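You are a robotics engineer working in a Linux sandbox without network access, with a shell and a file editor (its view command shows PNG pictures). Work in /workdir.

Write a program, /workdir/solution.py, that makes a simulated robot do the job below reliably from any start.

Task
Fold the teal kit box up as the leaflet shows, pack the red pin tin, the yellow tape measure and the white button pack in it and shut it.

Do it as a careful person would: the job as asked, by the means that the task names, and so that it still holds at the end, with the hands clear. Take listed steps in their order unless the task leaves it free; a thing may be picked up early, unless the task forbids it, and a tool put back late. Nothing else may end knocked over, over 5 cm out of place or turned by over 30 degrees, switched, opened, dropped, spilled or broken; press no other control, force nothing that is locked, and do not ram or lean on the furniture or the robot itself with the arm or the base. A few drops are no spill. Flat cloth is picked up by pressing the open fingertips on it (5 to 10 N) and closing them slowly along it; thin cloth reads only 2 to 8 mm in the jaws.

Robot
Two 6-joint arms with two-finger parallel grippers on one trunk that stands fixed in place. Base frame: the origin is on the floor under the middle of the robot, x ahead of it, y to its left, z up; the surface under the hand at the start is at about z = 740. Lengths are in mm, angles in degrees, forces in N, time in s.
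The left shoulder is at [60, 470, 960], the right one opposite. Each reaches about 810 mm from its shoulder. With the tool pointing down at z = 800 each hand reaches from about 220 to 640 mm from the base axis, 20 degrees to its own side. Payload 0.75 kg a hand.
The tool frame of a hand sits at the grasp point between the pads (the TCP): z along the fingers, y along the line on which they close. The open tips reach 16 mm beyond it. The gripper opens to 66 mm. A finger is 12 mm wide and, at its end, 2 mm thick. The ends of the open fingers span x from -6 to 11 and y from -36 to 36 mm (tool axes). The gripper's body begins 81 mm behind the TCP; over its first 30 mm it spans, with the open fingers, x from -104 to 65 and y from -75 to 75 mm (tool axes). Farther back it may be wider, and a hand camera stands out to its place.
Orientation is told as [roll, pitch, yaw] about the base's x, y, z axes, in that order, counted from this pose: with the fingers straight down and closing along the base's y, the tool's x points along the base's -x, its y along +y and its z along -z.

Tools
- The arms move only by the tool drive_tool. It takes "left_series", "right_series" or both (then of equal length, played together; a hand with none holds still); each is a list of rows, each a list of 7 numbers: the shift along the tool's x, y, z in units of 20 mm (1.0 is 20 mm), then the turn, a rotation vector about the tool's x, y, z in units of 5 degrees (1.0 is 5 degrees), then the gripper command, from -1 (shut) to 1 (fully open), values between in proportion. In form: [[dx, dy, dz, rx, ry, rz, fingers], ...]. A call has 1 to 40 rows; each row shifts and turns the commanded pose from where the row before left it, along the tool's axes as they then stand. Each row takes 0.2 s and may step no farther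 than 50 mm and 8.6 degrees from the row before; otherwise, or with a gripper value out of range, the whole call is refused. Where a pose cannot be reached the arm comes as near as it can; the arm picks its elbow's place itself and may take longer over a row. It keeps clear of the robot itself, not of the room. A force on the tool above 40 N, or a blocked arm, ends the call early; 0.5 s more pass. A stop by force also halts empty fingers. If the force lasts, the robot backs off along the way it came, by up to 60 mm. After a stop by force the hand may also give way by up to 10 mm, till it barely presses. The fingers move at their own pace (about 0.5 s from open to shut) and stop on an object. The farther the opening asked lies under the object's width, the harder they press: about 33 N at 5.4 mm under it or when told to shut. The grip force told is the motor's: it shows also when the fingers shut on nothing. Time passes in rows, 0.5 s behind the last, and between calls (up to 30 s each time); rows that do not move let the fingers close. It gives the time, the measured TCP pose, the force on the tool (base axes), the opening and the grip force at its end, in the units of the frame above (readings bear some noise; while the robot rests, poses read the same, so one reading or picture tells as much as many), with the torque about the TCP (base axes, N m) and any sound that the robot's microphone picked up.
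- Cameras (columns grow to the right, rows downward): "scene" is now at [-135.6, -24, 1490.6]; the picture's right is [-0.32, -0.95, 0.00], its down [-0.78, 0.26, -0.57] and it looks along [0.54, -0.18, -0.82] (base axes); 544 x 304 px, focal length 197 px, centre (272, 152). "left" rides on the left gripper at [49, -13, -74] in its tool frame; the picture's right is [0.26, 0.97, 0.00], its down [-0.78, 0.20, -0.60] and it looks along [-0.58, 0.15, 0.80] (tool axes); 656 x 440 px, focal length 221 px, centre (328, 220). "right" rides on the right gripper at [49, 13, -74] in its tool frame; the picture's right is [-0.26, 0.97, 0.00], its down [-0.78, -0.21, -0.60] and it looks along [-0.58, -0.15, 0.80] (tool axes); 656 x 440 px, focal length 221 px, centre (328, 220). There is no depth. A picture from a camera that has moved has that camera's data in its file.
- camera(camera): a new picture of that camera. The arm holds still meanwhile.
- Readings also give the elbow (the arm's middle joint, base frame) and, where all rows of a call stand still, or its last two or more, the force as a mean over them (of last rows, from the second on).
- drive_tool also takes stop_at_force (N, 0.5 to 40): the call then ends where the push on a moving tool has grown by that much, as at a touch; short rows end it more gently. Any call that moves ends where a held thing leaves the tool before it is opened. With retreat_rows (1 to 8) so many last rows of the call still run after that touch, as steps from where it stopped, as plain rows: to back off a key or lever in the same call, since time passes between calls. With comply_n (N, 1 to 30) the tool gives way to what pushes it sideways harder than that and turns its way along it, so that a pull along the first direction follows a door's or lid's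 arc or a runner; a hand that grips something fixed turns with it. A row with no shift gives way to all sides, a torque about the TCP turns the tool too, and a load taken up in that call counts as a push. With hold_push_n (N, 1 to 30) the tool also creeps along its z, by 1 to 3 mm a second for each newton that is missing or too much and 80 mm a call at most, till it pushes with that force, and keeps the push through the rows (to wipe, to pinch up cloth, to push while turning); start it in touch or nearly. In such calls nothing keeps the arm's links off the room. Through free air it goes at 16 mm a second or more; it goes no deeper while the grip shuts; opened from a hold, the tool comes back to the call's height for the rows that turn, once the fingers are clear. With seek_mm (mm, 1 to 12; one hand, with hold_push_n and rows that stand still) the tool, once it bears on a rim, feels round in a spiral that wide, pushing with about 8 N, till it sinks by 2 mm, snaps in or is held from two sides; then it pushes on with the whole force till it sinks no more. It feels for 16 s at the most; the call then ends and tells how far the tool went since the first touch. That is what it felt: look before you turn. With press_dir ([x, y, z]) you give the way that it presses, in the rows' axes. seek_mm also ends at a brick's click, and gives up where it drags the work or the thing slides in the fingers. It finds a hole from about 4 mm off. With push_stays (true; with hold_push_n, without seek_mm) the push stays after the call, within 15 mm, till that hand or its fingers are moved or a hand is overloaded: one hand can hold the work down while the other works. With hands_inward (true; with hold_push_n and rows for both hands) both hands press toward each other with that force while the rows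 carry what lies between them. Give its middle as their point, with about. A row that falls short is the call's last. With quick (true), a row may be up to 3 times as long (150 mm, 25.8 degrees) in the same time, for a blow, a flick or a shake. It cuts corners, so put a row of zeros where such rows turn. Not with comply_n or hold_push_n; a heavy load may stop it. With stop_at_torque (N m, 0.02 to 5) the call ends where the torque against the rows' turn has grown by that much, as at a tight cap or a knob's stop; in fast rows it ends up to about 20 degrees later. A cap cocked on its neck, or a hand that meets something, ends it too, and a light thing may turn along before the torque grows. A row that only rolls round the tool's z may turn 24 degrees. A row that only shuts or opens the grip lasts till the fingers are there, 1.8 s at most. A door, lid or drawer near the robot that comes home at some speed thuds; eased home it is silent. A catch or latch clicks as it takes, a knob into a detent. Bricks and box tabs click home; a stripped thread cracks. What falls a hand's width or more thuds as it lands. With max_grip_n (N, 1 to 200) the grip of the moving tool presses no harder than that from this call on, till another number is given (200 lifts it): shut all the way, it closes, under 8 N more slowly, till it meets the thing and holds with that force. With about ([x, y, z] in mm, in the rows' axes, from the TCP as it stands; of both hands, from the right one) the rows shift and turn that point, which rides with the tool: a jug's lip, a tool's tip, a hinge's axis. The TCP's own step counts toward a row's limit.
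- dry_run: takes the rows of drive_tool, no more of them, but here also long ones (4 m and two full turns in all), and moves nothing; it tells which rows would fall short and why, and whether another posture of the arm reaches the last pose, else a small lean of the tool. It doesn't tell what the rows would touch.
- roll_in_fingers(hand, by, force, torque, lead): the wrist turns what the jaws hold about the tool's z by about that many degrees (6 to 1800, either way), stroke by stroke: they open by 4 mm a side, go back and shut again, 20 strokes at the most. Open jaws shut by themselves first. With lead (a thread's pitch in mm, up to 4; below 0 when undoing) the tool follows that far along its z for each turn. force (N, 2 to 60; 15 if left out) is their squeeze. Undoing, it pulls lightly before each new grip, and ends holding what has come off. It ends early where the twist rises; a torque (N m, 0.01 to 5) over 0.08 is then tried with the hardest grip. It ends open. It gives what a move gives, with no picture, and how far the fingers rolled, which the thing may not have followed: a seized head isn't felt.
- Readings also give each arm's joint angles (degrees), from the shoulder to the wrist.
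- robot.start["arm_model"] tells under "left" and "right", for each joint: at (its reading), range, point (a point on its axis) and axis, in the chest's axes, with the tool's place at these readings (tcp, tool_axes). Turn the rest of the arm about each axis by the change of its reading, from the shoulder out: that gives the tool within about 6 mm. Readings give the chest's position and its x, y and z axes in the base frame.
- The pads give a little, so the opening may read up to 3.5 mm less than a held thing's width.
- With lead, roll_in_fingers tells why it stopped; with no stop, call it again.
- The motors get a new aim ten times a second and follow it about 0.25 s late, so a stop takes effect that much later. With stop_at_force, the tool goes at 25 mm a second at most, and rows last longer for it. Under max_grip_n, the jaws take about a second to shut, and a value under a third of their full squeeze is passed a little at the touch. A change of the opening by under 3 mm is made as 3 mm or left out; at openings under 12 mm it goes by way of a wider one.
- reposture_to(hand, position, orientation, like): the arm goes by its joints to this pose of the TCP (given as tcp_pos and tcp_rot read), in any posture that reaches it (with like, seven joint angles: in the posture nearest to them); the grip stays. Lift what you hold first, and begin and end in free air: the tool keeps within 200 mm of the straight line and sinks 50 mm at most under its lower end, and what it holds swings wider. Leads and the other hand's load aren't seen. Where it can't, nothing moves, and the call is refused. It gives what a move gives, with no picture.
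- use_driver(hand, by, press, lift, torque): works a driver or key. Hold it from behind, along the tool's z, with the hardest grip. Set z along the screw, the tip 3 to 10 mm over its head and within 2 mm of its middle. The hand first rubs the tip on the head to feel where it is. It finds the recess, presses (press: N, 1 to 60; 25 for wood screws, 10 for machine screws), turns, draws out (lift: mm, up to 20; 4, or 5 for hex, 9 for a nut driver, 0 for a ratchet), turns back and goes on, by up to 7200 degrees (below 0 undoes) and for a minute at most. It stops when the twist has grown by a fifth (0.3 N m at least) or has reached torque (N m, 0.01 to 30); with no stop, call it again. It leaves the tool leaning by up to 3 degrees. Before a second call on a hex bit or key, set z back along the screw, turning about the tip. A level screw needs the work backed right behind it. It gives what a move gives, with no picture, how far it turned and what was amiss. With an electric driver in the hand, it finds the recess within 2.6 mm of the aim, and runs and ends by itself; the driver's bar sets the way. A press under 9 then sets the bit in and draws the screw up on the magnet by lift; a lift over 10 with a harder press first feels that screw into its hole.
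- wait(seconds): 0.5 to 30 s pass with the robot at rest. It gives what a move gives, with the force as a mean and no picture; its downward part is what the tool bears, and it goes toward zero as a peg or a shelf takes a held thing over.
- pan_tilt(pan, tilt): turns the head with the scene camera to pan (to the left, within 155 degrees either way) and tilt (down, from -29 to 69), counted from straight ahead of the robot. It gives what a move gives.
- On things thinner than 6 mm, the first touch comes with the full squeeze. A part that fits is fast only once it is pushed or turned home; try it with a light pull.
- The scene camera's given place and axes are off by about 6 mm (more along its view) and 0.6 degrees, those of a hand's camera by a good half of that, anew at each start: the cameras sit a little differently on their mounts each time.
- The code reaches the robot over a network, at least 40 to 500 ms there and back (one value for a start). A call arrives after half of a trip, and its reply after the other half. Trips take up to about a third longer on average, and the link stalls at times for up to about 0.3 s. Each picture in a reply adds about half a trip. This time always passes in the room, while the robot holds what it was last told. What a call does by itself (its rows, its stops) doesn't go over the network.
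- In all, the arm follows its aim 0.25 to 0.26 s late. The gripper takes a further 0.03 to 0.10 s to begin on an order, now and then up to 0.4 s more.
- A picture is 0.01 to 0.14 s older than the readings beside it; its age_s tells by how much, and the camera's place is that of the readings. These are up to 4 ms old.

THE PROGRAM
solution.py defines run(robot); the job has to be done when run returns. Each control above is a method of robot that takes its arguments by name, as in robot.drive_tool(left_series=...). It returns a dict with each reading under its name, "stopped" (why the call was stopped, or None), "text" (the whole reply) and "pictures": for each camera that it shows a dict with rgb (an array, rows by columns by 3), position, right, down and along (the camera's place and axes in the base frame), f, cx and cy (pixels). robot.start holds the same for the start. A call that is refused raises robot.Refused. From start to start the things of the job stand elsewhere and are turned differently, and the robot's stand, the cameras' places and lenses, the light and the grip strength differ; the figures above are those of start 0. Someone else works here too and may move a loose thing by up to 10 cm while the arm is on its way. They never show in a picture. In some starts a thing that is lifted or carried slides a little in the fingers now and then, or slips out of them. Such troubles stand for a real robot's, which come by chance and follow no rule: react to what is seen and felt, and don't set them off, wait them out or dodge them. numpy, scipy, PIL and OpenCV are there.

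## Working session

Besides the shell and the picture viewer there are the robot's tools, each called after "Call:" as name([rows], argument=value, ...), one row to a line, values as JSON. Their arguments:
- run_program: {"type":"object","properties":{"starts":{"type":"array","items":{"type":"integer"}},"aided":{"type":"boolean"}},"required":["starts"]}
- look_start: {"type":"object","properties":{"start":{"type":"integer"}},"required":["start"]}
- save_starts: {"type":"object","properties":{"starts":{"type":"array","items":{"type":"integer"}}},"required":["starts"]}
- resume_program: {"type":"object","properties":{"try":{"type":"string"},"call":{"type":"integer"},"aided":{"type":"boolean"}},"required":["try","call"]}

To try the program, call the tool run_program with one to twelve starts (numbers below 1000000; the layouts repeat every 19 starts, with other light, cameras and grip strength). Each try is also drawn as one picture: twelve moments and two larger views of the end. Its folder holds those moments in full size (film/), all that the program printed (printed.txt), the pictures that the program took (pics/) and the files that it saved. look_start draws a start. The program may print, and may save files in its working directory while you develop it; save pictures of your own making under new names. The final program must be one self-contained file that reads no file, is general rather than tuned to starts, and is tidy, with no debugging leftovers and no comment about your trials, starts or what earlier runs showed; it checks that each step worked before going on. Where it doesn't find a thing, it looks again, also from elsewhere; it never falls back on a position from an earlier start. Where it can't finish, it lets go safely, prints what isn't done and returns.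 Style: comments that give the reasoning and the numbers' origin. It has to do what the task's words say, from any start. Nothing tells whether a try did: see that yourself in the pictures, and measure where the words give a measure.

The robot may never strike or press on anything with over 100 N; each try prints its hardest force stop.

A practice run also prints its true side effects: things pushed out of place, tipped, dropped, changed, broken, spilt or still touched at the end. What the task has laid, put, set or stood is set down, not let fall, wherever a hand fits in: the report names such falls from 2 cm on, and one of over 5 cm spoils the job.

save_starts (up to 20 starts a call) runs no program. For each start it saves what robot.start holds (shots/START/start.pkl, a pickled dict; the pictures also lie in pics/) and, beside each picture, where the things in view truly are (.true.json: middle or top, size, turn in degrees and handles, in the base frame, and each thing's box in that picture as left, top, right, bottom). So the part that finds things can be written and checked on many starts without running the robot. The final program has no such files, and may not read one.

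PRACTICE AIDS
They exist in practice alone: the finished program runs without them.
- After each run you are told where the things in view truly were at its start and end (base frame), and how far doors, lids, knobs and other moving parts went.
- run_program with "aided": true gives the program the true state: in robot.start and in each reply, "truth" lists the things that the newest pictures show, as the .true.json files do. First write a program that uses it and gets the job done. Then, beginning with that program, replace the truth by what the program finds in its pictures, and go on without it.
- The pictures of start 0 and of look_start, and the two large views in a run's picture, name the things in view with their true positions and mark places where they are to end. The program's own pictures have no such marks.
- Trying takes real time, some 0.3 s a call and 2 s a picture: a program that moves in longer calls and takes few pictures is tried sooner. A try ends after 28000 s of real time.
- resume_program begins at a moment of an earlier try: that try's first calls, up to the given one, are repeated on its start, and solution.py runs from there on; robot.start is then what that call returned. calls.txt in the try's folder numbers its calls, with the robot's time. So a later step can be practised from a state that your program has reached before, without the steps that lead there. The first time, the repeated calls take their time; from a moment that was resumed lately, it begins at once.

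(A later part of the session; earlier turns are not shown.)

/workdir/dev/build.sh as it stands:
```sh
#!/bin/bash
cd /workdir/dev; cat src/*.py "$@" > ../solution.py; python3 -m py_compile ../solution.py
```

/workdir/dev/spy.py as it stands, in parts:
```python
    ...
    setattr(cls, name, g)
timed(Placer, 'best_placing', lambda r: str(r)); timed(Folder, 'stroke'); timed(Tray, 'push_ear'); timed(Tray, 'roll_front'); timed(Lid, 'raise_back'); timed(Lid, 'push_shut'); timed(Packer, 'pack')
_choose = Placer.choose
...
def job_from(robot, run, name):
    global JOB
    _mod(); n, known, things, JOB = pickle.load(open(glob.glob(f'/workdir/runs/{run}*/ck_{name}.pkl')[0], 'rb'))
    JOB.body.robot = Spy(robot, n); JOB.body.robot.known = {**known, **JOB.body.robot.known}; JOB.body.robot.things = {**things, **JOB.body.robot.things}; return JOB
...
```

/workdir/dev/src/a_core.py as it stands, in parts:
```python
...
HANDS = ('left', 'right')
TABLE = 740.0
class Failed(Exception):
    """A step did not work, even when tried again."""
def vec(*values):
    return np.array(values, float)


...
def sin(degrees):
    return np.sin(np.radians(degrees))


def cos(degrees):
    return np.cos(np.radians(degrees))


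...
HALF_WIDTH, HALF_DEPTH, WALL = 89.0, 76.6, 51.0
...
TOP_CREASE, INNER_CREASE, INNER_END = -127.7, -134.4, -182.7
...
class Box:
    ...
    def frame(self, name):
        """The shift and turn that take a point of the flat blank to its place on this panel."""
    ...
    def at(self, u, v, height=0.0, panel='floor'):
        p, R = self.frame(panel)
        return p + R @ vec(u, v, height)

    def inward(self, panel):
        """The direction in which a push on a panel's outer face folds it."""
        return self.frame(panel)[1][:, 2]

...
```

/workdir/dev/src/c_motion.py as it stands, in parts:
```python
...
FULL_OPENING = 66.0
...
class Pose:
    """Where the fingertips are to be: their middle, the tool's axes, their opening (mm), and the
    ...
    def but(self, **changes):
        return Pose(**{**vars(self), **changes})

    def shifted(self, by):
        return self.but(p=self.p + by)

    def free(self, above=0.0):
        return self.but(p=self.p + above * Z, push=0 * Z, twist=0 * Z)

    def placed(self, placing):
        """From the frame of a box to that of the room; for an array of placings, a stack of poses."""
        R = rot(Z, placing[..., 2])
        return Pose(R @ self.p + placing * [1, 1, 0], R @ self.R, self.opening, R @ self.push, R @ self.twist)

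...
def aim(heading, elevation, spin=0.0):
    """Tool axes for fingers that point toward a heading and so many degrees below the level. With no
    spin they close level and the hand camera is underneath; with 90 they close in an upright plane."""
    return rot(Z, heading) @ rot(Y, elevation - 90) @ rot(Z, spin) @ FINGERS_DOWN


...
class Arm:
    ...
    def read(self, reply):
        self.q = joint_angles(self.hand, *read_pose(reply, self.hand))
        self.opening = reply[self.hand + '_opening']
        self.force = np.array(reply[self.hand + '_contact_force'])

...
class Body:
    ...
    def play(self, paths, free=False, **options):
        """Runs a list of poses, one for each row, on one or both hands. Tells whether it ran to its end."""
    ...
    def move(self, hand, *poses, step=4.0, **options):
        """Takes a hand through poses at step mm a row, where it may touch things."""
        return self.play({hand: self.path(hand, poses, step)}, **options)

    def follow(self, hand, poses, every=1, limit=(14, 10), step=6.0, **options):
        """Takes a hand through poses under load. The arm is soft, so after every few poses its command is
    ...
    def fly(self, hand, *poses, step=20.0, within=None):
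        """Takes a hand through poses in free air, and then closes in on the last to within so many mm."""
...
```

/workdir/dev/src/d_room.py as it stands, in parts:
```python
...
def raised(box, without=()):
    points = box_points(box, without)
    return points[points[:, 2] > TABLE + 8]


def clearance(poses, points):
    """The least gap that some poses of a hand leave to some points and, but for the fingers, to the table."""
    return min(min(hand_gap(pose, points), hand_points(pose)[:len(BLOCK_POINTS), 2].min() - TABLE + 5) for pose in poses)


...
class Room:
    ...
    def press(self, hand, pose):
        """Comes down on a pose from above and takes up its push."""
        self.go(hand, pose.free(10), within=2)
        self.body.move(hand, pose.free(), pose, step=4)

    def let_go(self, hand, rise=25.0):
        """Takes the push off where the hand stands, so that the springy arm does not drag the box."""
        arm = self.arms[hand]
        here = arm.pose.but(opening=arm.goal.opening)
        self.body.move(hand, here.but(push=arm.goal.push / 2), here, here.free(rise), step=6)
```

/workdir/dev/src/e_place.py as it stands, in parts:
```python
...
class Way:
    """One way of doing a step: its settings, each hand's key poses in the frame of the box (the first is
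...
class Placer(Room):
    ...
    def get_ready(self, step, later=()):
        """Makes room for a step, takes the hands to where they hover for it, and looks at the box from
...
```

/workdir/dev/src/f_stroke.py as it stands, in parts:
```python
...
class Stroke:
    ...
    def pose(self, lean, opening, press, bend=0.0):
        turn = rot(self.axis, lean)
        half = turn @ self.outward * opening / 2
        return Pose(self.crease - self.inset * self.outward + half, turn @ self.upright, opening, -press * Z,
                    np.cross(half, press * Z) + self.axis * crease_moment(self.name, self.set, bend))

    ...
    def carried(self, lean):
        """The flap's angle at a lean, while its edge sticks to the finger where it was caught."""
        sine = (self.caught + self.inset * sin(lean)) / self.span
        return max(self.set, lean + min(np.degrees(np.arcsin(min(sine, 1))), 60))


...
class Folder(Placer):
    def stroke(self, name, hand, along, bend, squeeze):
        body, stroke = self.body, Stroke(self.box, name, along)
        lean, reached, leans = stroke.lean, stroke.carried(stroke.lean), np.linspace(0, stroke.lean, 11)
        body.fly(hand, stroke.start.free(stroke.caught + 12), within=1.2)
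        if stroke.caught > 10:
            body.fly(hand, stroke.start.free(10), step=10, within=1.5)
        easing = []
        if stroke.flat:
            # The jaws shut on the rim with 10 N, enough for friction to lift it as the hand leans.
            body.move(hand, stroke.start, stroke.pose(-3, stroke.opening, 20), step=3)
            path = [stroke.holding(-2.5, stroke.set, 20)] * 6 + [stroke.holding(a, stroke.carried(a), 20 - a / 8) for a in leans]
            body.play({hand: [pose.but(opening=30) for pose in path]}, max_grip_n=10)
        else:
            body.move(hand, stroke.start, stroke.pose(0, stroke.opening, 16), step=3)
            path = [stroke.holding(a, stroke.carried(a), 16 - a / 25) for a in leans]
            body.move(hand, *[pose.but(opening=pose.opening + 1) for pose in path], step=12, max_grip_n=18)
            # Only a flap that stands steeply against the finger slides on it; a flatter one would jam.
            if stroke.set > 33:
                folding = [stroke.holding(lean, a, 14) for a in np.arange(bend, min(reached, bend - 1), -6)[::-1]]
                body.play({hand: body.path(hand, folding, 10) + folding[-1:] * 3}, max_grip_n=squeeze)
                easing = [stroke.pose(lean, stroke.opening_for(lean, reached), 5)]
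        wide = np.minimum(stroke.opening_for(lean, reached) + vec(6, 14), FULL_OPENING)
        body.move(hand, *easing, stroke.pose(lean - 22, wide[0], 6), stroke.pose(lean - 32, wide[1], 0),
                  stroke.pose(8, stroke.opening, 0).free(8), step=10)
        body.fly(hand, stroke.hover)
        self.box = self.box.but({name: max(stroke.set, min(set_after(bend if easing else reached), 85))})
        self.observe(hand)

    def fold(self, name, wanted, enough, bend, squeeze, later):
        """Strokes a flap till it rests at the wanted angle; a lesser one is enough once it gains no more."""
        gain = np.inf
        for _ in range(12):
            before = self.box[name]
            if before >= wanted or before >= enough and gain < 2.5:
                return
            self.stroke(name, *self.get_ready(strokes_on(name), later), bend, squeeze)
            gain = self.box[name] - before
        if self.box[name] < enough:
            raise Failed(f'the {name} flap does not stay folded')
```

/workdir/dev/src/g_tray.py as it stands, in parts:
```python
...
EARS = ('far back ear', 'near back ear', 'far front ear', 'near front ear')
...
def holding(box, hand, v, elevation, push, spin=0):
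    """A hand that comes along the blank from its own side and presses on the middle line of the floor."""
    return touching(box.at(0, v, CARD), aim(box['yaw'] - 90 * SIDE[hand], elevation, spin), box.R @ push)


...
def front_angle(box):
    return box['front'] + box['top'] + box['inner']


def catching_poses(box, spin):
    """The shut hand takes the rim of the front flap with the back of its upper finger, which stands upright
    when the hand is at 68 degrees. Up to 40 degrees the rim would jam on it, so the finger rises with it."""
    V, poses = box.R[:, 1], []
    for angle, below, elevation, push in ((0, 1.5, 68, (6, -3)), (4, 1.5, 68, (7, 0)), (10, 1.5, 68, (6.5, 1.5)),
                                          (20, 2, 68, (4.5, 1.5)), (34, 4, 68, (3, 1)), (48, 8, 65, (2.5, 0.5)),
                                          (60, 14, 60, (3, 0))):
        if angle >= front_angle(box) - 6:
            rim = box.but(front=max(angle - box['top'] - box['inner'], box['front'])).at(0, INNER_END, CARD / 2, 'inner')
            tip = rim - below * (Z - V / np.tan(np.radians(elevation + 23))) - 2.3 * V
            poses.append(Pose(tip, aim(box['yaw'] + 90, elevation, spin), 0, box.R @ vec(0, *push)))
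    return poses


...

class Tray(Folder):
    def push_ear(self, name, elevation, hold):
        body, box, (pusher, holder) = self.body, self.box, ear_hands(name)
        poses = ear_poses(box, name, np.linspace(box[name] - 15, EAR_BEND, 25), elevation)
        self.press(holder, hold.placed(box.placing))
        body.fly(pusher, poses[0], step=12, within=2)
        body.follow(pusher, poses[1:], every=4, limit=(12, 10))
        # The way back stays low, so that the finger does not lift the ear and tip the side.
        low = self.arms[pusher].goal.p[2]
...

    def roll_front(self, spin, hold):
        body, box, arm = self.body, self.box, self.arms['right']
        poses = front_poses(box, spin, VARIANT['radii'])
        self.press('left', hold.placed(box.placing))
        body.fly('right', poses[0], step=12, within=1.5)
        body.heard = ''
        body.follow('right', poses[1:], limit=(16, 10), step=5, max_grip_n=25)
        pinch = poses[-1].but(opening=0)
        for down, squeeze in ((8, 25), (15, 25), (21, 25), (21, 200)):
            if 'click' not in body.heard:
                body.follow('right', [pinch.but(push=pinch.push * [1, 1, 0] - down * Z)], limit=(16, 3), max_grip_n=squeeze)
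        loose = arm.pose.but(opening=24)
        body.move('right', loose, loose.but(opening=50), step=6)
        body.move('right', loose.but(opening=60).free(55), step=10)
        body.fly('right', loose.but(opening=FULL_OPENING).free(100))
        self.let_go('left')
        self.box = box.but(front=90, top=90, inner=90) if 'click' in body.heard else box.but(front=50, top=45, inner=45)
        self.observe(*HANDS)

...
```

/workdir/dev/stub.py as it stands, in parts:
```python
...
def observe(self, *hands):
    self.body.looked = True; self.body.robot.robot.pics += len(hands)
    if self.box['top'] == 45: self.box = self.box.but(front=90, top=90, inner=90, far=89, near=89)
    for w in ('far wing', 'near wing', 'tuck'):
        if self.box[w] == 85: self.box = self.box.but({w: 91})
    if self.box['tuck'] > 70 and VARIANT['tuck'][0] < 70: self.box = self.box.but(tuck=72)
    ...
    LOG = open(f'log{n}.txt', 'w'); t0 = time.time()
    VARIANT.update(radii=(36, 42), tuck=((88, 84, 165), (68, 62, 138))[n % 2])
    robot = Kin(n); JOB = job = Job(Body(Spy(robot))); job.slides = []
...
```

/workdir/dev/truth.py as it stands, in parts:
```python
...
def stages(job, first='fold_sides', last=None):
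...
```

```bash
cd /workdir/dev; cp src/g_tray.py old/g_tray_ctx6.py; cp src/f_stroke.py old/f_stroke_ctx6.py
python3 - <<'EOF'
import re
s=open('src/g_tray.py').read()
a=s.index("def catching_poses"); b=s.index("class Tray")
new='''def on_flap(box, spin, elevation, finger, tip, opening, push):
    """The right hand comes along the blank and closes in its direction. The tip of its upper finger (1) or
    of its lower one (-1) is at a point."""
    R = aim(box['yaw'] + 90, elevation, spin)
    half = R[:, 1] * np.sign(R[:, 1] @ box.R[:, 1]) * finger * opening / 2
    return Pose(tip - half, R, opening, push, np.cross(half, push))


def prying_poses(box, spin, force):
    """The lower finger scrapes along the table to the rim of the flat flap and bears on it toward the crease,
    so hard that friction lifts the rim as the hand rises. The crease gives at about 16 degrees."""
    poses = []
    for angle in (0, 1.5, 4, 7, 11, 15, 20, 26, 32, 38, 44, 50):
        bent = box.but(front=box['front'] + angle)
        push = bent.frame('front')[1] @ vec(0, np.interp(angle, [35, 50], [force, 5]), np.interp(angle, [0, 4], [-4, 2]))
        poses.append(on_flap(box, spin, 80, -1, bent.at(0, INNER_END, 0.3, 'inner'), 40, push))
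    return [poses[0].free().shifted(-5 * box.R[:, 1]), *poses]


def beyond(box, table):
    """The rows of a table of (front, top, inner, ...) that the flap has not reached yet, each with the box bent so."""
    rows = [row for row in table if sum(row[:3]) > front_angle(box) + 4] or table[-1:]
    return [(box.but({name: max(angle, box[name]) for name, angle in zip(('front', 'top', 'inner'), row)}), *row[3:]) for row in rows]


def curling_poses(box, spin):
    """The lower finger goes under the raised rim like a wedge and takes it up and over, which breaks the
    two creases of the wall's top as well. The pushes (N, forward and up) are those that balance the creases."""
    poses = []
    for bent, push in [(box, (0, 0))] + beyond(box, [
            (20, 3, 2, (1.5, 1.5)), (33, 12, 5, (2.5, 1)), (45, 13, 7, (3, -0.4)), (60, 15, 9, (3, -1)), (70, 18, 12, (3, -2.3)),
            (78, 26, 19, (2.7, -3.2)), (80, 38, 27, (2.3, -3.8)), (80, 49, 36, (2, -4.5))]):
        rim, slope = bent.at(0, INNER_END, 0, 'inner'), max(front_angle(bent), 55)
        tip = rim + box.R @ vec(0, cos(slope), -sin(slope)) * min(10, (rim[2] - TABLE) / sin(55))
        poses.append(on_flap(box, spin, 55, -1, tip, 40, box.R @ vec(0, *push)))
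    return [poses[0].shifted(-12 * box.R[:, 1]), *poses[1:]]


def rolling_poses(box, spin):
    """The upper fingertip takes the inner wall over and down. Whichever of the two creases at the top is ahead
    stays ahead, and the tabs reach their slots only if the first is square; so the tip pushes close to them,
    and then drags the inner wall downward. The lower finger lies against the front wall, which must not lean in."""
    V, poses = box.R[:, 1], []
    for bent, radius, elevation, push in [(box, 16, 45, (0, 0))] + beyond(box, VARIANT['roll']):
        elevation = max(elevation, front_angle(bent) - 175)
        tip, wall = bent.at(0, INNER_CREASE - radius, 0, 'inner'), bent.inward('front')
        opening = (tip - bent.at(0, -HALF_DEPTH, 0, 'front')) @ wall / ((sin(elevation) * V + cos(elevation) * Z) @ wall)
        poses.append(on_flap(box, spin, elevation, 1, tip, max(opening, 9), box.R @ vec(0, *push)))
    poses[0] = poses[0].but(opening=poses[1].opening).shifted(-6 * box.inward('inner'))
    return [poses[0].shifted(-30 * poses[0].R[:, 2]), *poses]


def front_stage(box):
    if box['top'] + box['inner'] > 25 and front_angle(box) > 62:
        return 'roll'
    return 'curl' if box.at(0, INNER_END, 0, 'inner')[2] > TABLE + 4 else 'pry'


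def front_step(box):
    box = box.but({side: max(box[side], 80) for side in ('far', 'near')}).but({ear: max(box[ear], 75) for ear in EARS})
    # The holder leans toward the front, against the push that the other hand gives.
    hold = holding(box, 'left', 40, 48, vec(0, -3, -21))
    for spin in (-90, 90):
        rolling = rolling_poses(box.but(front=40, top=22, inner=14), spin)
        keys = prying_poses(box, spin, 12)[:2] * (front_stage(box) == 'pry') + curling_poses(box, spin)[:1] * (front_stage(box) != 'roll')
        yield Way((spin, hold), {'left': [hold.free(70), hold], 'right': [front_view(box, spin), *keys, rolling[0], rolling[-7], rolling[-1]]},
                  clearance([hold], raised(box)) + 6)


def front_view(box, spin):
    """Where the right hand waits and looks while it works on the front."""
    return Pose(box.at(0, -165, 115), aim(box['yaw'] + 90, 62, spin), FULL_OPENING)


'''
s=s[:a]+new+s[b:]
a=s.index("    def roll_front")
s=s[:a]+'''    def pry_front(self, spin, force):
        body, poses = self.body, prying_poses(self.box, spin, force)
        body.fly('right', poses[0].free(10), within=1.5)
        body.move('right', poses[0], poses[0].but(push=-4 * Z), poses[1].but(push=3 * self.box.R[:, 1] - 4 * Z), poses[1], step=3)
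        body.move('right', *poses[2:], step=8)
        body.move('right', poses[-1].free(), poses[-1].free(15).shifted(-15 * self.box.R[:, 1]), step=8)
        self.box = self.box.but(front=max(self.box['front'], 17))

    def curl_front(self, spin):
        body, poses = self.body, curling_poses(self.box, spin)
        body.fly('right', poses[0].free(35).shifted(-10 * self.box.R[:, 1]), poses[0], step=14, within=2)
        body.follow('right', poses[1:], every=2, limit=(8, 6))
        body.move('right', poses[-1].free(5), poses[-1].free().shifted(-65 * poses[-1].R[:, 2]), step=10)
        self.box = self.box.but(front=40, top=22, inner=14)

    def roll_front(self, spin):
        body, arm, poses = self.body, self.arms['right'], rolling_poses(self.box, spin)
        body.fly('right', poses[0].shifted(-30 * poses[0].R[:, 2]), poses[0], poses[1], step=14, within=1.5)
        body.heard = ''
        if body.follow('right', poses[2:], limit=VARIANT['limit'], step=5, max_grip_n=VARIANT['grip']):
            pinch = poses[-1].but(opening=0)
            for down, squeeze in VARIANT['pinch']:
                if 'click' not in body.heard:
                    body.follow('right', [pinch.but(push=pinch.push * [1, 1, 0] - down * Z)], limit=(10, 3), max_grip_n=squeeze)
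        loose = arm.pose.but(opening=24)
        body.move('right', loose, loose.but(opening=50), step=6)
        body.move('right', loose.but(opening=60).free(55), step=10)
        self.box = self.box.but(front=90, top=90, inner=90) if 'click' in body.heard else self.box.but(front=50, top=45, inner=45)

    def lock_front(self):
        spin, hold = self.get_ready(front_step)
        self.press('left', hold.placed(self.box.placing))
        tries = []
        while front_angle(self.box) < 250:
            stage = front_stage(self.box)
            if tries.count(stage) > VARIANT['tries']:
                raise Failed('the front wall does not lock')
            if stage == 'pry':
                self.pry_front(spin, 12 + 2 * tries.count(stage))
            elif stage == 'curl':
                self.curl_front(spin)
            else:
                self.roll_front(spin)
            tries.append(stage)
            self.body.fly('right', front_view(self.box, spin))
            self.observe(*HANDS)
        self.let_go('left')
'''
open('src/g_tray.py','w').write(s)

s=open('src/f_stroke.py').read()
old=s[s.index("            # The jaws shut on the rim with 10 N"):s.index("        else:\n            body.move(hand, stroke.start, stroke.pose(0")]
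new='''            # The jaws shut on the rim so hard that friction lifts it as the hand leans. All the load is on the inner
            # tip, and the hand pulls inward, since the outer tip would rather stick to the table than reach the rim.
            body.move(hand, stroke.start, stroke.pose(-3, stroke.opening, 22), step=3)
            path = [(stroke.holding(-3, stroke.set, 22), 3)] * 6 + [(stroke.holding(a, stroke.carried(a), 22 - a / 8), 3 - a / 17) for a in leans]
            body.play({hand: [pose.but(opening=30, push=pose.push - drag * stroke.outward) for pose, drag in path]}, max_grip_n=17)
'''
s=s.replace(old,new).replace("for _ in range(12):\n            before = self.box[name]","for _ in range(16):\n            before = self.box[name]")
open('src/f_stroke.py','w').write(s)
EOF
cat > variant.py <<'EOF'
VARIANT = dict(roll=[(65, 27, 15, 16, 45, (3.5, -1)), (80, 32, 20, 16, 45, (3.8, -4)), (80, 42, 28, 16, 45, (3, -9)), (80, 52, 33, 16, 47, (2.6, -11)),
    (80, 59, 41, 16, 50, (2.3, -12)), (83, 70, 45, 16, 60, (2, -13.4)), (86, 79, 51, 18, 68, (2, -14)), (88, 84, 61, 20, 78, (4, -13)),
    (90, 89, 71, 23, 86, (5, -11)), (90, 92, 78, 25, 92, (6, -10)), (90, 95, 85, 27, 95, (7, -10))],
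    limit=(10, 6), grip=25, pinch=((10, 12), (15, 20), (21, 25)), tries=1, tuck=(88, 84, 165))
EOF
cat > r.py <<'EOF'
def run(robot):
    job = job_from(robot, '032_start16', 'fold_ears'); stages(job, 'lock_front', 'lock_front')
EOF
sed -i "s/timed(Tray, 'roll_front');/timed(Tray, 'roll_front'); timed(Tray, 'pry_front'); timed(Tray, 'curl_front');/" spy.py
sed -i "s/VARIANT.update(radii=(36, 42), tuck=/VARIANT.update(tuck=/" stub.py
./build.sh spy.py truth.py variant.py r.py; python3 stub.py 16 5; sed 's/  */ /g' /tmp/off/log16.txt | sed -n '/>pry_front/,/>stroke/p' | cut -c1-150 | head -70; grep CHECK /workdir/runs/032_start16/log.txt
```

```text
done
x=385 y=117 yaw=-4
16 foot 536 calls 330 t 812 pics 89 cpu 20 [385. 117.  -4.] [[366, 120, -5], [402, 120, 5], [390, 120, 0], [360, 80, 20], [402, 80, 5], [372, 60, 0]]
done
x=403 y=144 yaw=-7
5 foot 554 calls 307 t 743 pics 77 cpu 13 [403. 144.  -7.] [[384, 120, -5], [366, 100, -10], [360, 80, -10]]
>pry_front -90 12
 131 pry_front r [ 0 -168 14] e[-0. -0. 0.] F[0 0 0] o40 g0 | 
 132 pry_front r [ 0 -163 4] e[0. 0. 0.] F[0 0 0] o40 g0 | 
 133 pry_front r [ 0 -126 85] e[ 0. -0. 0.] F[0 0 0] o40 g0 | 
 134 pry_front r [ 0 -141 100] e[ 0. 0. -0.] F[0 0 0] o40 g0 | 
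 135 lock_front r [ 0 -165 115] e[ 0. -0. 0.] F[0 0 0] o66 g0 | 
>curl_front -90
 136 curl_front r [ 0 -168 34] e[-0. 0. -0.] F[0 0 0] o40 g0 | 
 137 curl_front r [ 0 -134 73] e[ 0. -0. 0.] F[0 0 0] o40 g0 | 
 138 curl_front r [ 0 -93 102] e[-0. -0. -0.] F[0 0 0] o40 g0 | 
 139 curl_front r [ 0 -50 102] e[-0. -0. -0.] F[0 0 0] o40 g0 | 
 140 curl_front r [ 0 -28 80] e[0. 0. 0.] F[0 0 0] o40 g0 | 
 141 curl_front r [ 0 -66 133] e[-0. 0. 0.] F[0 0 0] o40 g0 | 
 142 lock_front r [ 0 -165 115] e[ 0. -0. 0.] F[0 0 0] o66 g0 | 
>roll_front -90
 143 roll_front r [ 0 -134 50] e[-0. -0. 0.] F[0 0 0] o15 g0 | 
 144 roll_front r [ 0 -100 65] e[ 0. -0. -0.] F[0 0 0] o15 g0 | 
 145 roll_front r [ 0 -81 64] e[0. 0. 0.] F[0 0 0] o20 g0 | 
 146 roll_front r [ 0 -78 58] e[0. 0. 0.] F[0 0 0] o25 g0 | 
 147 roll_front r [ 0 -76 53] e[-0. 0. -0.] F[0 0 0] o27 g0 | 
 148 roll_front r [ 0 -75 49] e[ 0. -0. -0.] F[0 0 0] o27 g0 | 
 149 roll_front r [ 0 -72 45] e[-0. 0. 0.] F[0 0 0] o25 g0 | 
 150 roll_front r [ 0 -69 40] e[-0. -0. 0.] F[0 0 0] o24 g0 | 
 151 roll_front r [ 0 -69 36] e[-0. 0. 0.] F[0 0 0] o21 g0 | 
 152 roll_front r [ 0 -69 31] e[0. 0. 0.] F[0 0 0] o17 g0 | 
 153 roll_front r [ 0 -71 28] e[-0. 0. 0.] F[0 0 0] o14 g0 | 
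 154 roll_front r [ 0 -73 25] e[ 0. -0. -0.] F[0 0 0] o10 g0 | 
 155 roll_front r [ 0 -73 25] e[0. 0. 0.] F[0 0 0] o0 g0 | 
 156 roll_front r [ 0 -73 25] e[ 0. -0. -0.] F[0 0 0] o0 g0 | 
 157 roll_front r [ 0 -73 25] e[-0. -0. -0.] F[0 0 0] o0 g0 | 
 158 roll_front r [ 0 -73 25] e[-0. 0. 0.] F[0 0 0] o50 g0 | 
 159 roll_front r [ 0 -73 80] e[-0. 0. 0.] F[0 0 0] o60 g0 | 
 160 lock_front r [ 0 -165 115] e[ 0. -0. 0.] F[0 0 0] o66 g0 | 
 161 let_go l [ 0 37 31] e[ 0. 0. -0.] F[0 0 0] o0 g0 | 
 margin strokes_on -1.4
>best_placing
<best_placing [402. 80. 5.] cpu 1.6
 162 go l [ 1 196 74] e[ 0. 0. -0.] F[0 0 0] o0 g0 | 
 163 go r [-43 -16 74] e[-0. 0. -0.] F[0 0 0] o0 g0 | 
 164 slide l [ 1 196 14] e[ 0. 0. -0.] F[0 0 0] o0 g0 | 
 165 slide r [-43 -16 14] e[0. 0. 0.] F[0 0 0] o0 g0 | 
 166 slide l [ 1 196 4] e[ 0. 0. -0.] F[0 0 0] o0 g0 r [-43 -16 4] e[0. 0. 0.] F[0 0 0] o0 g0 | 
 167 slide l [ 91 174 4] e[ 0. -0. -0.] F[0 0 0] o0 g0 r [ -7 -18 4] e[ 0. 0. -0.] F[0 0 0] o0 g0 | 
 168 slide l [ 91 174 74] e[0. 0. 0.] F[0 0 0] o0 g0 r [ -7 -18 74] e[-0. -0. -0.] F[0 0 0] o0 g0 | 
 margin strokes_on 11.1
 169 go r [-107 -402 240] e[-0. -0. 0.] F[0 0 0] o66 g0 | 
 170 go l [107 205 81] e[ 0. 0. -0.] F[0 0 0] o66 g0 | 
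 margin strokes_on 11.1
>stroke far wing left -205 165 24
CHECKPOINT survey call 25 t 47.8 x=385 y=117 yaw=-4
CHECKPOINT fold_sides call 206 t 411.1 x=424 y=125 yaw=9 N=82 Nf=-8.3 Nb=-8.4 F=81.5 Fb=-1.2 Ff=1.5
CHECKPOINT fold_ears call 316 t 586.0 x=377 y=105 yaw=-1 N=77.9 Nf=79.8 Nb=77.5 F=79.1 Fb=73.1 Ff=74.3
```

Call:
resume_program(try="032_start16", call=316, aided=true)

```text
start 16: the program ran to its end; ended at 675 s after 63 calls; force stops 0; side effects: kit box is still touched; picture: runs/035_start16/film.png
truly, at the start (base frame, mm): teal kit box middle [385.0, 117.0, 741.0], turned -4.0 degrees; red pin tin middle [295.0, -157.0, 759.0], turned -118.0 degrees; teal kit box inside top [385.0, 119.0, 743.0], turned -4.0 degrees; yellow tape measure middle [372.0, -203.0, 758.0], turned -141.0 degrees; white button pack middle [449.0, -249.0, 759.0], turned -125.0 degrees; teal kit box left side middle [270.0, 126.0, 741.0], turned to 0.0 degrees (shut 90.0, open 0.0); teal kit box left front ear middle [263.0, 24.0, 741.0], turned to -0.0 degrees (shut 90.0, open 0.0); teal kit box left back ear middle [278.0, 227.0, 741.0], turned to 0.0 degrees (shut 90.0, open 0.0); teal kit box front wall middle [377.0, 15.0, 741.0], turned to -0.0 degrees (shut 90.0, open 0.0); notions board middle [372.0, -203.0, 744.0], turned -121.0 degrees; teal kit box inner wall middle [373.0, -42.0, 741.0], turned to -0.0 degrees (shut 90.0, open 0.0); teal kit box wall top middle [375.0, -14.0, 741.0], turned to -0.0 degrees (shut 90.0, open 0.0); teal kit box back wall middle [393.0, 219.0, 741.0], turned to -0.0 degrees (shut 90.0, open 0.0); teal kit box left lid wing middle [296.0, 327.0, 741.0], turned to 0.0 degrees (shut 90.0, open 0.0); teal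 kit box right side middle [499.0, 108.0, 741.0], turned to 0.0 degrees (shut 90.0, open 0.0); teal kit box lid middle [400.0, 316.0, 741.0], turned to 0.0 degrees (shut 90.0, open 0.0)
truly, at the end (base frame, mm): teal kit box middle [360.0, 101.0, 741.0], turned -5.0 degrees; red pin tin middle [295.0, -157.0, 759.0], turned -118.0 degrees; teal kit box inside top [360.0, 103.0, 743.0], turned -5.0 degrees; yellow tape measure middle [372.0, -203.0, 758.0], turned -141.0 degrees; white button pack middle [449.0, -249.0, 759.0], turned -125.0 degrees; teal kit box back wall middle [368.0, 203.0, 741.0], turned to 0.0 degrees (shut 90.0, open 0.0); teal kit box left back ear middle [300.0, 185.0, 772.0], turned to 77.5 degrees (shut 90.0, open 0.0); teal kit box right back ear middle [433.0, 177.0, 772.0], turned to 73.1 degrees (shut 90.0, open 0.0); teal kit box left side middle [266.0, 108.0, 767.0], turned to 77.9 degrees (shut 90.0, open 0.0); teal kit box right side middle [454.0, 93.0, 767.0], turned to 79.1 degrees (shut 90.0, open 0.0); teal kit box inner wall middle [347.0, -58.0, 745.0], turned to -1.5 degrees (shut 90.0, open 0.0); teal kit box wall top middle [349.0, -30.0, 742.0], turned to 7.1 degrees (shut 90.0, open 0.0); teal kit box left front ear middle [288.0, 28.0, 772.0], turned to 79.7 degrees (shut 90.0, open 0.0); teal kit box front wall middle [352.0, -1.0, 742.0], turned to 0.0 degrees (shut 90.0, open 0.0); teal kit box right front ear middle [419.0, 15.0, 772.0], turned to 74.2 degrees (shut 90.0, open 0.0); teal kit box lid middle [376.0, 299.0, 741.0], turned to -0.0 degrees (shut 90.0, open 0.0)
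truly, parts that move: teal kit box left side turns from 90 (shut) to 0 (open) degrees: 0 at the start, 0 to 147.9 on the way, 77.9 at the end; teal kit box left front ear turns from 90 (shut) to 0 (open) degrees: -0 at the start, -25.2 to 157.6 on the way, 79.7 at the end; teal kit box left back ear turns from 90 (shut) to 0 (open) degrees: 0 at the start, -25.4 to 151.6 on the way, 77.5 at the end; teal kit box front wall turns from 90 (shut) to 0 (open) degrees: -0 at the start, -0 to 0.2 on the way, 0 at the end; teal kit box inner wall turns from 90 (shut) to 0 (open) degrees: -0 at the start, -1.5 to -0 on the way, -1.5 at the end; teal kit box wall top turns from 90 (shut) to 0 (open) degrees: -0 at the start, -0 to 7.1 on the way, 7.1 at the end; teal kit box back wall turns from 90 (shut) to 0 (open) degrees: -0 at the start, -0 to 0.1 on the way, 0 at the end; teal kit box left lid wing turns from 90 (shut) to 0 (open) degrees: 0 at the start, 0 to 0.1 on the way, 0.1 at the end
failed in lock_front Failed('the front wall does not lock')
x=360 y=101 yaw=-5 N=77.9 Nf=79.7 Nb=77.5 in=-1.5 to=7.1 F=79.1 Fb=73.1 Ff=74.2
```

```bash
cd /workdir/dev; ./lg 035 170
```

```text
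/workdir/runs/035_start16
 margin front_step -25.0
>best_placing
<best_placing [360. 100. -5.] cpu 0.8
 317 go l [1 196 75] e[0.3 0.9 0.8] F[6 -3 -3] o0 g26 | x=377 y=105 yaw=-1 z=742 N=77.9 Nf=79.8 Nb=77.5 F=79.1 Fb=73.1 Ff=74.3
 318 go r [0 -99 73] e[-1.2 1.6 -0.7] F[-4 -8 1] o0 g26 | 
 -> 321 x=377 y=105 yaw=-1 N=77.9 Nf=79.8 Nb=77.5 F=79.1 Fb=73.1 Ff=74.3
 322 slide l [3 194 14] e[1.5 -1.1 -0.1] F[0 1 2] o0 g26 | 
 323 slide r [3 -97 15] e[1.1 3.9 1.7] F[0 1 2] o0 g27 | 
 324 slide r [0 -100 12] e[-1.5 0.3 -1.4] F[5 8 -2] o0 g26 | 
 325 slide r [0 -101 12] e[-1.8 -0. -1.4] F[3 3 -3] o0 g26 | 
 326 slide r [0 -101 13] e[-1.2 0.1 -1.2] F[5 8 -4] o0 g26 | 
 327 slide l [0 194 3] e[-1. -1.1 -0.5] F[-1 2 17] o0 g26 r [1 -101 4] e[-0.2 -0.3 0.4] F[1 1 14] o0 g26 | z=741
 328 slide l [-7 190 3] e[-0.8 -1.3 -0.4] F[6 -1 5] o0 g26 r [-24 -106 4] e[-1. -1.5 0.3] F[8 5 8] o0 g26 | x=360 y=102 yaw=-4 z=742
 329 slide l [-4 190 73] e[2.8 0. 0.] F[1 1 -4] o0 g26 r [-28 -106 72] e[-3.5 0.5 -1.5] F[1 1 -4] o0 g26 | y=101
 -> 332 x=360 y=101 yaw=-4 N=77.9 Nf=79.8 Nb=77.5 F=79.1 Fb=73.1 Ff=74.2
 margin front_step -2.8
>best_placing
<best_placing [360. 100. -5.] cpu 0.7
 margin front_step -2.8
 333 go l [0 39 76] e[-0.4 2.7 -0.1] F[-4 3 2] o0 g25 | 
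 334 go r [2 -166 119] e[1.8 -1.4 3.6] F[5 6 -2] o66 g0 | 
 -> 337 x=360 y=101 yaw=-4 N=77.9 Nf=79.8 Nb=77.5 F=79.1 Fb=73.1 Ff=74.2
 margin front_step -2.8
 338 go l [-2 36 17] e[-2. -0.7 0.8] F[-2 3 4] o0 g26 | 
 339 go l [-1 35 16] e[-0.9 -1.1 0.4] F[1 -1 1] o0 g26 | 
 340 press l [-1 35 6] e[-0.9 -1.4 -0.4] F[-3 1 26] o0 g25 | z=741
>pry_front -90 12
 341 pry_front r [-2 -169 12] e[-2.4 -1.1 -1.5] F[-4 -6 2] o40 g0 | 
 342 pry_front r [-2 -167 14] e[-2.1 1.2 -0.2] F[-1 -2 0] o40 g0 | 
 343 pry_front r [-1 -167 14] e[-1.4 1.4 -0.1] F[0 2 -2] o40 g0 | 
 344 pry_front r [0 -167 13] e[-0.4 0.5 -0.6] F[4 5 -3] o40 g0 | 
 345 pry_front r [0 -162 5] e[-0.1 0.9 1.] F[2 -15 8] o42 g8 | 
 346 pry_front r [-13 -117 83] e[-13.4 9. -2.3] F[-4 -7 1] o40 g0 | yaw=-5 in=-1.5 to=7.1
 347 pry_front r [1 -140 99] e[1. 0.9 -2.] F[3 8 -2] o40 g0 | 
 348 lock_front r [1 -166 115] e[1.4 -0.7 0.1] F[5 6 -2] o66 g0 | 
 -> 351 x=360 y=101 yaw=-5 N=77.9 Nf=79.7 Nb=77.5 in=-1.5 to=7.1 F=79.1 Fb=73.1 Ff=74.2
>curl_front -90
 352 curl_front r [1 -174 14] e[0.9 -0. 2.8] F[-1 -4 7] o40 g0 | 
 353 curl_front r [1 -174 14] e[0.6 0.7 2.1] F[-2 -2 8] o40 g0 | 
 354 curl_front r [1 -173 13] e[0.8 1.1 2.] F[-2 -3 8] o40 g0 | 
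 355 curl_front r [1 -173 13] e[1. 0.9 1.8] F[1 -1 6] o39 g0 | 
 356 curl_front r [1 -173 13] e[1. 1. 1.8] F[-1 -1 7] o39 g0 | 
 357 curl_front r [-6 -131 72] e[-6.1 3.5 -1.7] F[1 0 -4] o40 g0 | 
 358 curl_front r [-4 -93 96] e[-4.3 -0.3 -5.9] F[-3 -6 1] o40 g0 | 
 359 curl_front r [-3 -53 92] e[-3.5 -3.9 -10.1] F[-3 -7 2] o40 g0 | 
 360 curl_front r [0 -32 67] e[0. -4.1 -13.2] F[-4 -7 2] o40 g0 | 
 361 curl_front r [-1 -67 124] e[6. 1.6 -3.1] F[3 8 -3] o40 g0 | 
 362 lock_front r [-3 -166 111] e[-2.5 -1.1 -3.9] F[3 6 -2] o66 g0 | 
 -> 365 x=360 y=101 yaw=-5 N=77.9 Nf=79.7 Nb=77.5 in=-1.5 to=7.1 F=79.1 Fb=73.1 Ff=74.2
>curl_front -90
 366 curl_front r [0 -173 13] e[0.4 1.1 2.] F[-2 -5 8] o40 g0 | 
 367 curl_front r [1 -173 13] e[0.5 1.4 1.9] F[-1 -2 8] o39 g0 | 
 368 curl_front r [1 -173 13] e[0.5 1.4 2.] F[0 -3 11] o40 g0 | 
 369 curl_front r [0 -173 13] e[0.5 1.3 1.8] F[-1 -1 9] o39 g0 | 
 370 curl_front r [0 -173 13] e[0.5 1.3 1.9] F[-1 -1 10] o39 g0 | 
 371 curl_front r [-5 -131 71] e[-4.5 3.2 -2.4] F[1 0 -5] o40 g0 | 
 372 curl_front r [-5 -94 93] e[-4.9 -1.4 -8.6] F[-3 -6 1] o40 g0 | 
 373 curl_front r [-2 -52 91] e[-2.1 -2.8 -11.] F[-4 -6 2] o40 g0 | 
 374 curl_front r [-1 -34 65] e[-0.5 -5.3 -14.9] F[-4 -7 3] o40 g0 | 
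 375 curl_front r [0 -67 123] e[6.7 1.7 -3.7] F[4 7 -2] o40 g0 | 
 376 lock_front r [-1 -167 109] e[-0.6 -2.2 -5.8] F[4 6 -2] o66 g0 | 
 -> 379 x=360 y=101 yaw=-5 N=77.9 Nf=79.7 Nb=77.5 in=-1.5 to=7.1 F=79.1 Fb=73.1 Ff=74.2
Traceback (most recent call last):
 File "solution.py", line 1787, in stages
 getattr(job, name)(); save(job, name)
 ~~~~~~~~~~~~~~~~~~^^
 File "solution.py", line 1401, in lock_front
 raise Failed('the front wall does not lock')
solmod.Failed: the front wall does not lock

failed in lock_front Failed('the front wall does not lock')
x=360 y=101 yaw=-5 N=77.9 Nf=79.7 Nb=77.5 in=-1.5 to=7.1 F=79.1 Fb=73.1 Ff=74.2
```

```bash
cd /workdir/dev; python3 - <<'EOF'
s=open('src/g_tray.py').read()
a=s.index("def prying_poses"); b=s.index("def rolling_poses")
new='''def beyond(box, table):
    """The rows of a table of (front, top, inner, ...) that the flap has not reached yet, each with the box bent so."""
    rows = [row for row in table if sum(row[:3]) > front_angle(box) + 2] or table[-1:]
    return [(box.but({name: max(angle, box[name]) for name, angle in zip(('front', 'top', 'inner'), row)}), *row[3:]) for row in rows]


def prying_poses(box, spin, force):
    """The lower finger scrapes along the table to the rim of the flat flap and bears on it endwise, so hard
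    that friction lifts the rim as the hand rises. The flap then gives at the first crease of the wall's top."""
    poses = [on_flap(box, spin, 80, -1, bent.at(0, INNER_END, 0.3, 'inner'), 40, bent.frame('inner')[1] @ vec(0, share * force, up))
             for bent, share, up in [(box, 1, -4)] + beyond(box, [
                 (1, 1, 1, 1, 0), (2.5, 3, 2.5, 1, 1.5), (4, 6, 5, 1, 2), (5, 10, 9, 1, 2.7), (6, 15, 13, 1, 3.5),
                 (6, 24, 13, 0.9, 3), (5, 34, 13, 0.8, 3.3), (4, 46, 14, 0.6, 3.5)])]
    return [poses[0].free().shifted(-5 * box.R[:, 1]), *poses]


def curling_poses(box, spin):
    """The lower finger goes under the raised rim like a wedge and takes the flap up and over, ever deeper in, so
    that it cannot lose it. The pushes (N, forward and up) are those that balance the creases."""
    poses = []
    for bent, push in [(box, (3, -2))] + beyond(box, [
            (4, 6, 3, (3.5, 1)), (10, 12, 5, (3.5, 1.5)), (20, 16, 7, (3.5, 1)), (35, 20, 8, (3.5, 0)), (50, 24, 10, (4, -1)),
            (64, 30, 11, (4, -2.5)), (75, 42, 12, (3.5, -4)), (80, 56, 14, (3, -5))]):
        rim, slope = bent.at(0, INNER_END, 0, 'inner'), max(front_angle(bent), 55)
        tip = rim + box.R @ vec(0, cos(slope), -sin(slope)) * min(20, (rim[2] - TABLE - 1.3) / sin(55), front_angle(bent) / 3 + 6)
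        poses.append(on_flap(box, spin, 55, -1, tip, 40, box.R @ vec(0, *push)))
    return [poses[0].free().shifted(-8 * box.R[:, 1]), *poses]


'''
s=s[:a]+new+s[b:]
s=s.replace("if box['top'] + box['inner'] > 25 and front_angle(box) > 62:","if box['top'] > 14 and front_angle(box) > 55:")
s=s.replace("box.but(front=40, top=22, inner=14)","box.but(front=40, top=25, inner=2)")
s=s.replace("self.box = self.box.but(front=max(self.box['front'], 17))","self.box = self.box.but(top=max(self.box['top'], 17))")
s=s.replace("""        body.fly('right', poses[0].free(35).shifted(-10 * self.box.R[:, 1]), poses[0], step=14, within=2)
        body.follow('right', poses[1:], every=2, limit=(8, 6))
""","""        body.fly('right', poses[0].free(40).shifted(-10 * self.box.R[:, 1]), poses[0].free(8), step=14, within=2)
        body.move('right', poses[0].but(push=-3 * Z), poses[1], step=3)
        body.follow('right', poses[2:], every=VARIANT['every'], limit=(8, 6))
""")
s=s.replace("        body.move('right', *poses[2:], step=8)\n","        body.move('right', *poses[2:6], step=5)\n        body.move('right', *poses[6:8], step=5)\n        body.move('right', *poses[8:], step=5)\n")
s=s.replace("12 + 2 * tries.count(stage)","13 + 2 * tries.count(stage)")
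open('src/g_tray.py','w').write(s)
EOF
cat > variant.py <<'EOF'
VARIANT = dict(roll=[(62, 32, 6, 16, 45, (3.5, -1)), (78, 40, 8, 16, 45, (3.8, -3.5)), (80, 55, 10, 16, 45, (3, -9)), (80, 70, 13, 16, 47, (2.6, -12)),
    (80, 76, 24, 16, 50, (2.3, -12)), (83, 78, 37, 16, 60, (2, -13.4)), (86, 82, 48, 18, 68, (2, -14)), (88, 86, 59, 20, 78, (4, -13)),
    (90, 90, 70, 23, 86, (5, -11)), (90, 92, 78, 25, 92, (6, -10)), (90, 95, 85, 27, 95, (7, -10))],
    limit=(10, 6), grip=25, pinch=((10, 12), (15, 20), (21, 25)), tries=1, every=1, tuck=(88, 84, 165))
EOF
./build.sh spy.py truth.py variant.py r.py; python3 stub.py 16 | tail -1
```

```text
16 foot 536 calls 337 t 819 pics 89 cpu 19 [385. 117.  -4.] [[366, 120, -5], [402, 120, 5], [390, 120, 0], [354, 100, 0], [366, 100, -5], [366, 60, 0]]
```

Call:
resume_program(try="032_start16", call=316, aided=true)

```text
start 16: the program ran to its end; ended at 703 s after 87 calls; force stops 1, the hardest at 40 N; side effects: kit box is still touched; picture: runs/036_start16/film.png
truly, at the start (base frame, mm): teal kit box middle [385.0, 117.0, 741.0], turned -4.0 degrees; red pin tin middle [295.0, -157.0, 759.0], turned -118.0 degrees; teal kit box inside top [385.0, 119.0, 743.0], turned -4.0 degrees; yellow tape measure middle [372.0, -203.0, 758.0], turned -141.0 degrees; white button pack middle [449.0, -249.0, 759.0], turned -125.0 degrees; teal kit box left side middle [270.0, 126.0, 741.0], turned to 0.0 degrees (shut 90.0, open 0.0); teal kit box left front ear middle [263.0, 24.0, 741.0], turned to -0.0 degrees (shut 90.0, open 0.0); teal kit box left back ear middle [278.0, 227.0, 741.0], turned to 0.0 degrees (shut 90.0, open 0.0); teal kit box front wall middle [377.0, 15.0, 741.0], turned to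 -0.0 degrees (shut 90.0, open 0.0); notions board middle [372.0, -203.0, 744.0], turned -121.0 degrees; teal kit box inner wall middle [373.0, -42.0, 741.0], turned to -0.0 degrees (shut 90.0, open 0.0); teal kit box wall top middle [375.0, -14.0, 741.0], turned to -0.0 degrees (shut 90.0, open 0.0); teal kit box back wall middle [393.0, 219.0, 741.0], turned to -0.0 degrees (shut 90.0, open 0.0); teal kit box left lid wing middle [296.0, 327.0, 741.0], turned to 0.0 degrees (shut 90.0, open 0.0); teal kit box right side middle [499.0, 108.0, 741.0], turned to 0.0 degrees (shut 90.0, open 0.0); teal kit box lid middle [400.0, 316.0, 741.0], turned to 0.0 degrees (shut 90.0, open 0.0)
truly, at the end (base frame, mm): teal kit box middle [357.0, 99.0, 741.0], turned -5.0 degrees; red pin tin middle [295.0, -157.0, 759.0], turned -118.0 degrees; teal kit box inside top [358.0, 101.0, 743.0], turned -5.0 degrees; yellow tape measure middle [372.0, -203.0, 758.0], turned -141.0 degrees; white button pack middle [449.0, -249.0, 759.0], turned -125.0 degrees; teal kit box back wall middle [366.0, 201.0, 741.0], turned to 0.0 degrees (shut 90.0, open 0.0); teal kit box left back ear middle [300.0, 184.0, 770.0], turned to 77.5 degrees (shut 90.0, open 0.0); teal kit box right back ear middle [429.0, 175.0, 770.0], turned to 73.1 degrees (shut 90.0, open 0.0); teal kit box left side middle [265.0, 107.0, 767.0], turned to 82.6 degrees (shut 90.0, open 0.0); teal kit box right side middle [449.0, 92.0, 767.0], turned to 83.1 degrees (shut 90.0, open 0.0); teal kit box wall top middle [350.0, 7.0, 791.0], turned to 67.3 degrees (shut 90.0, open 0.0); teal kit box inner wall middle [352.0, 29.0, 808.0], turned to 9.0 degrees (shut 90.0, open 0.0); teal kit box front wall middle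 [350.0, 13.0, 765.0], turned to 68.2 degrees (shut 90.0, open 0.0); teal kit box lid middle [374.0, 298.0, 741.0], turned to -0.0 degrees (shut 90.0, open 0.0); notions board middle [372.0, -203.0, 744.0], turned -121.0 degrees; teal kit box left lid wing middle [271.0, 310.0, 742.0], turned to 0.1 degrees (shut 90.0, open 0.0)
truly, parts that move: teal kit box left side turns from 90 (shut) to 0 (open) degrees: 0 at the start, 0 to 87.4 on the way, 82.6 at the end; teal kit box left front ear turns from 90 (shut) to 0 (open) degrees: -0 at the start, -0 to 171.6 on the way, 101.5 at the end; teal kit box left back ear turns from 90 (shut) to 0 (open) degrees: 0 at the start, 0 to 77.5 on the way, 77.5 at the end; teal kit box front wall turns from 90 (shut) to 0 (open) degrees: -0 at the start, -0 to 119.2 on the way, 68.2 at the end; teal kit box inner wall turns from 90 (shut) to 0 (open) degrees: -0 at the start, -0 to 25 on the way, 9 at the end; teal kit box wall top turns from 90 (shut) to 0 (open) degrees: -0 at the start, -0 to 123 on the way, 67.3 at the end; teal kit box back wall turns from 90 (shut) to 0 (open) degrees: -0 at the start, -0 to -0 on the way, 0 at the end; teal kit box left lid wing turns from 90 (shut) to 0 (open) degrees: 0 at the start, 0 to 0.1 on the way, 0.1 at the end
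failed in lock_front Failed('the front wall does not lock')
x=357 y=99 yaw=-5 N=82.6 Nf=101.5 Nb=77.5 fr=68.2 in=9 to=67.3 F=83.1 Fb=73.1 Ff=101.7
```

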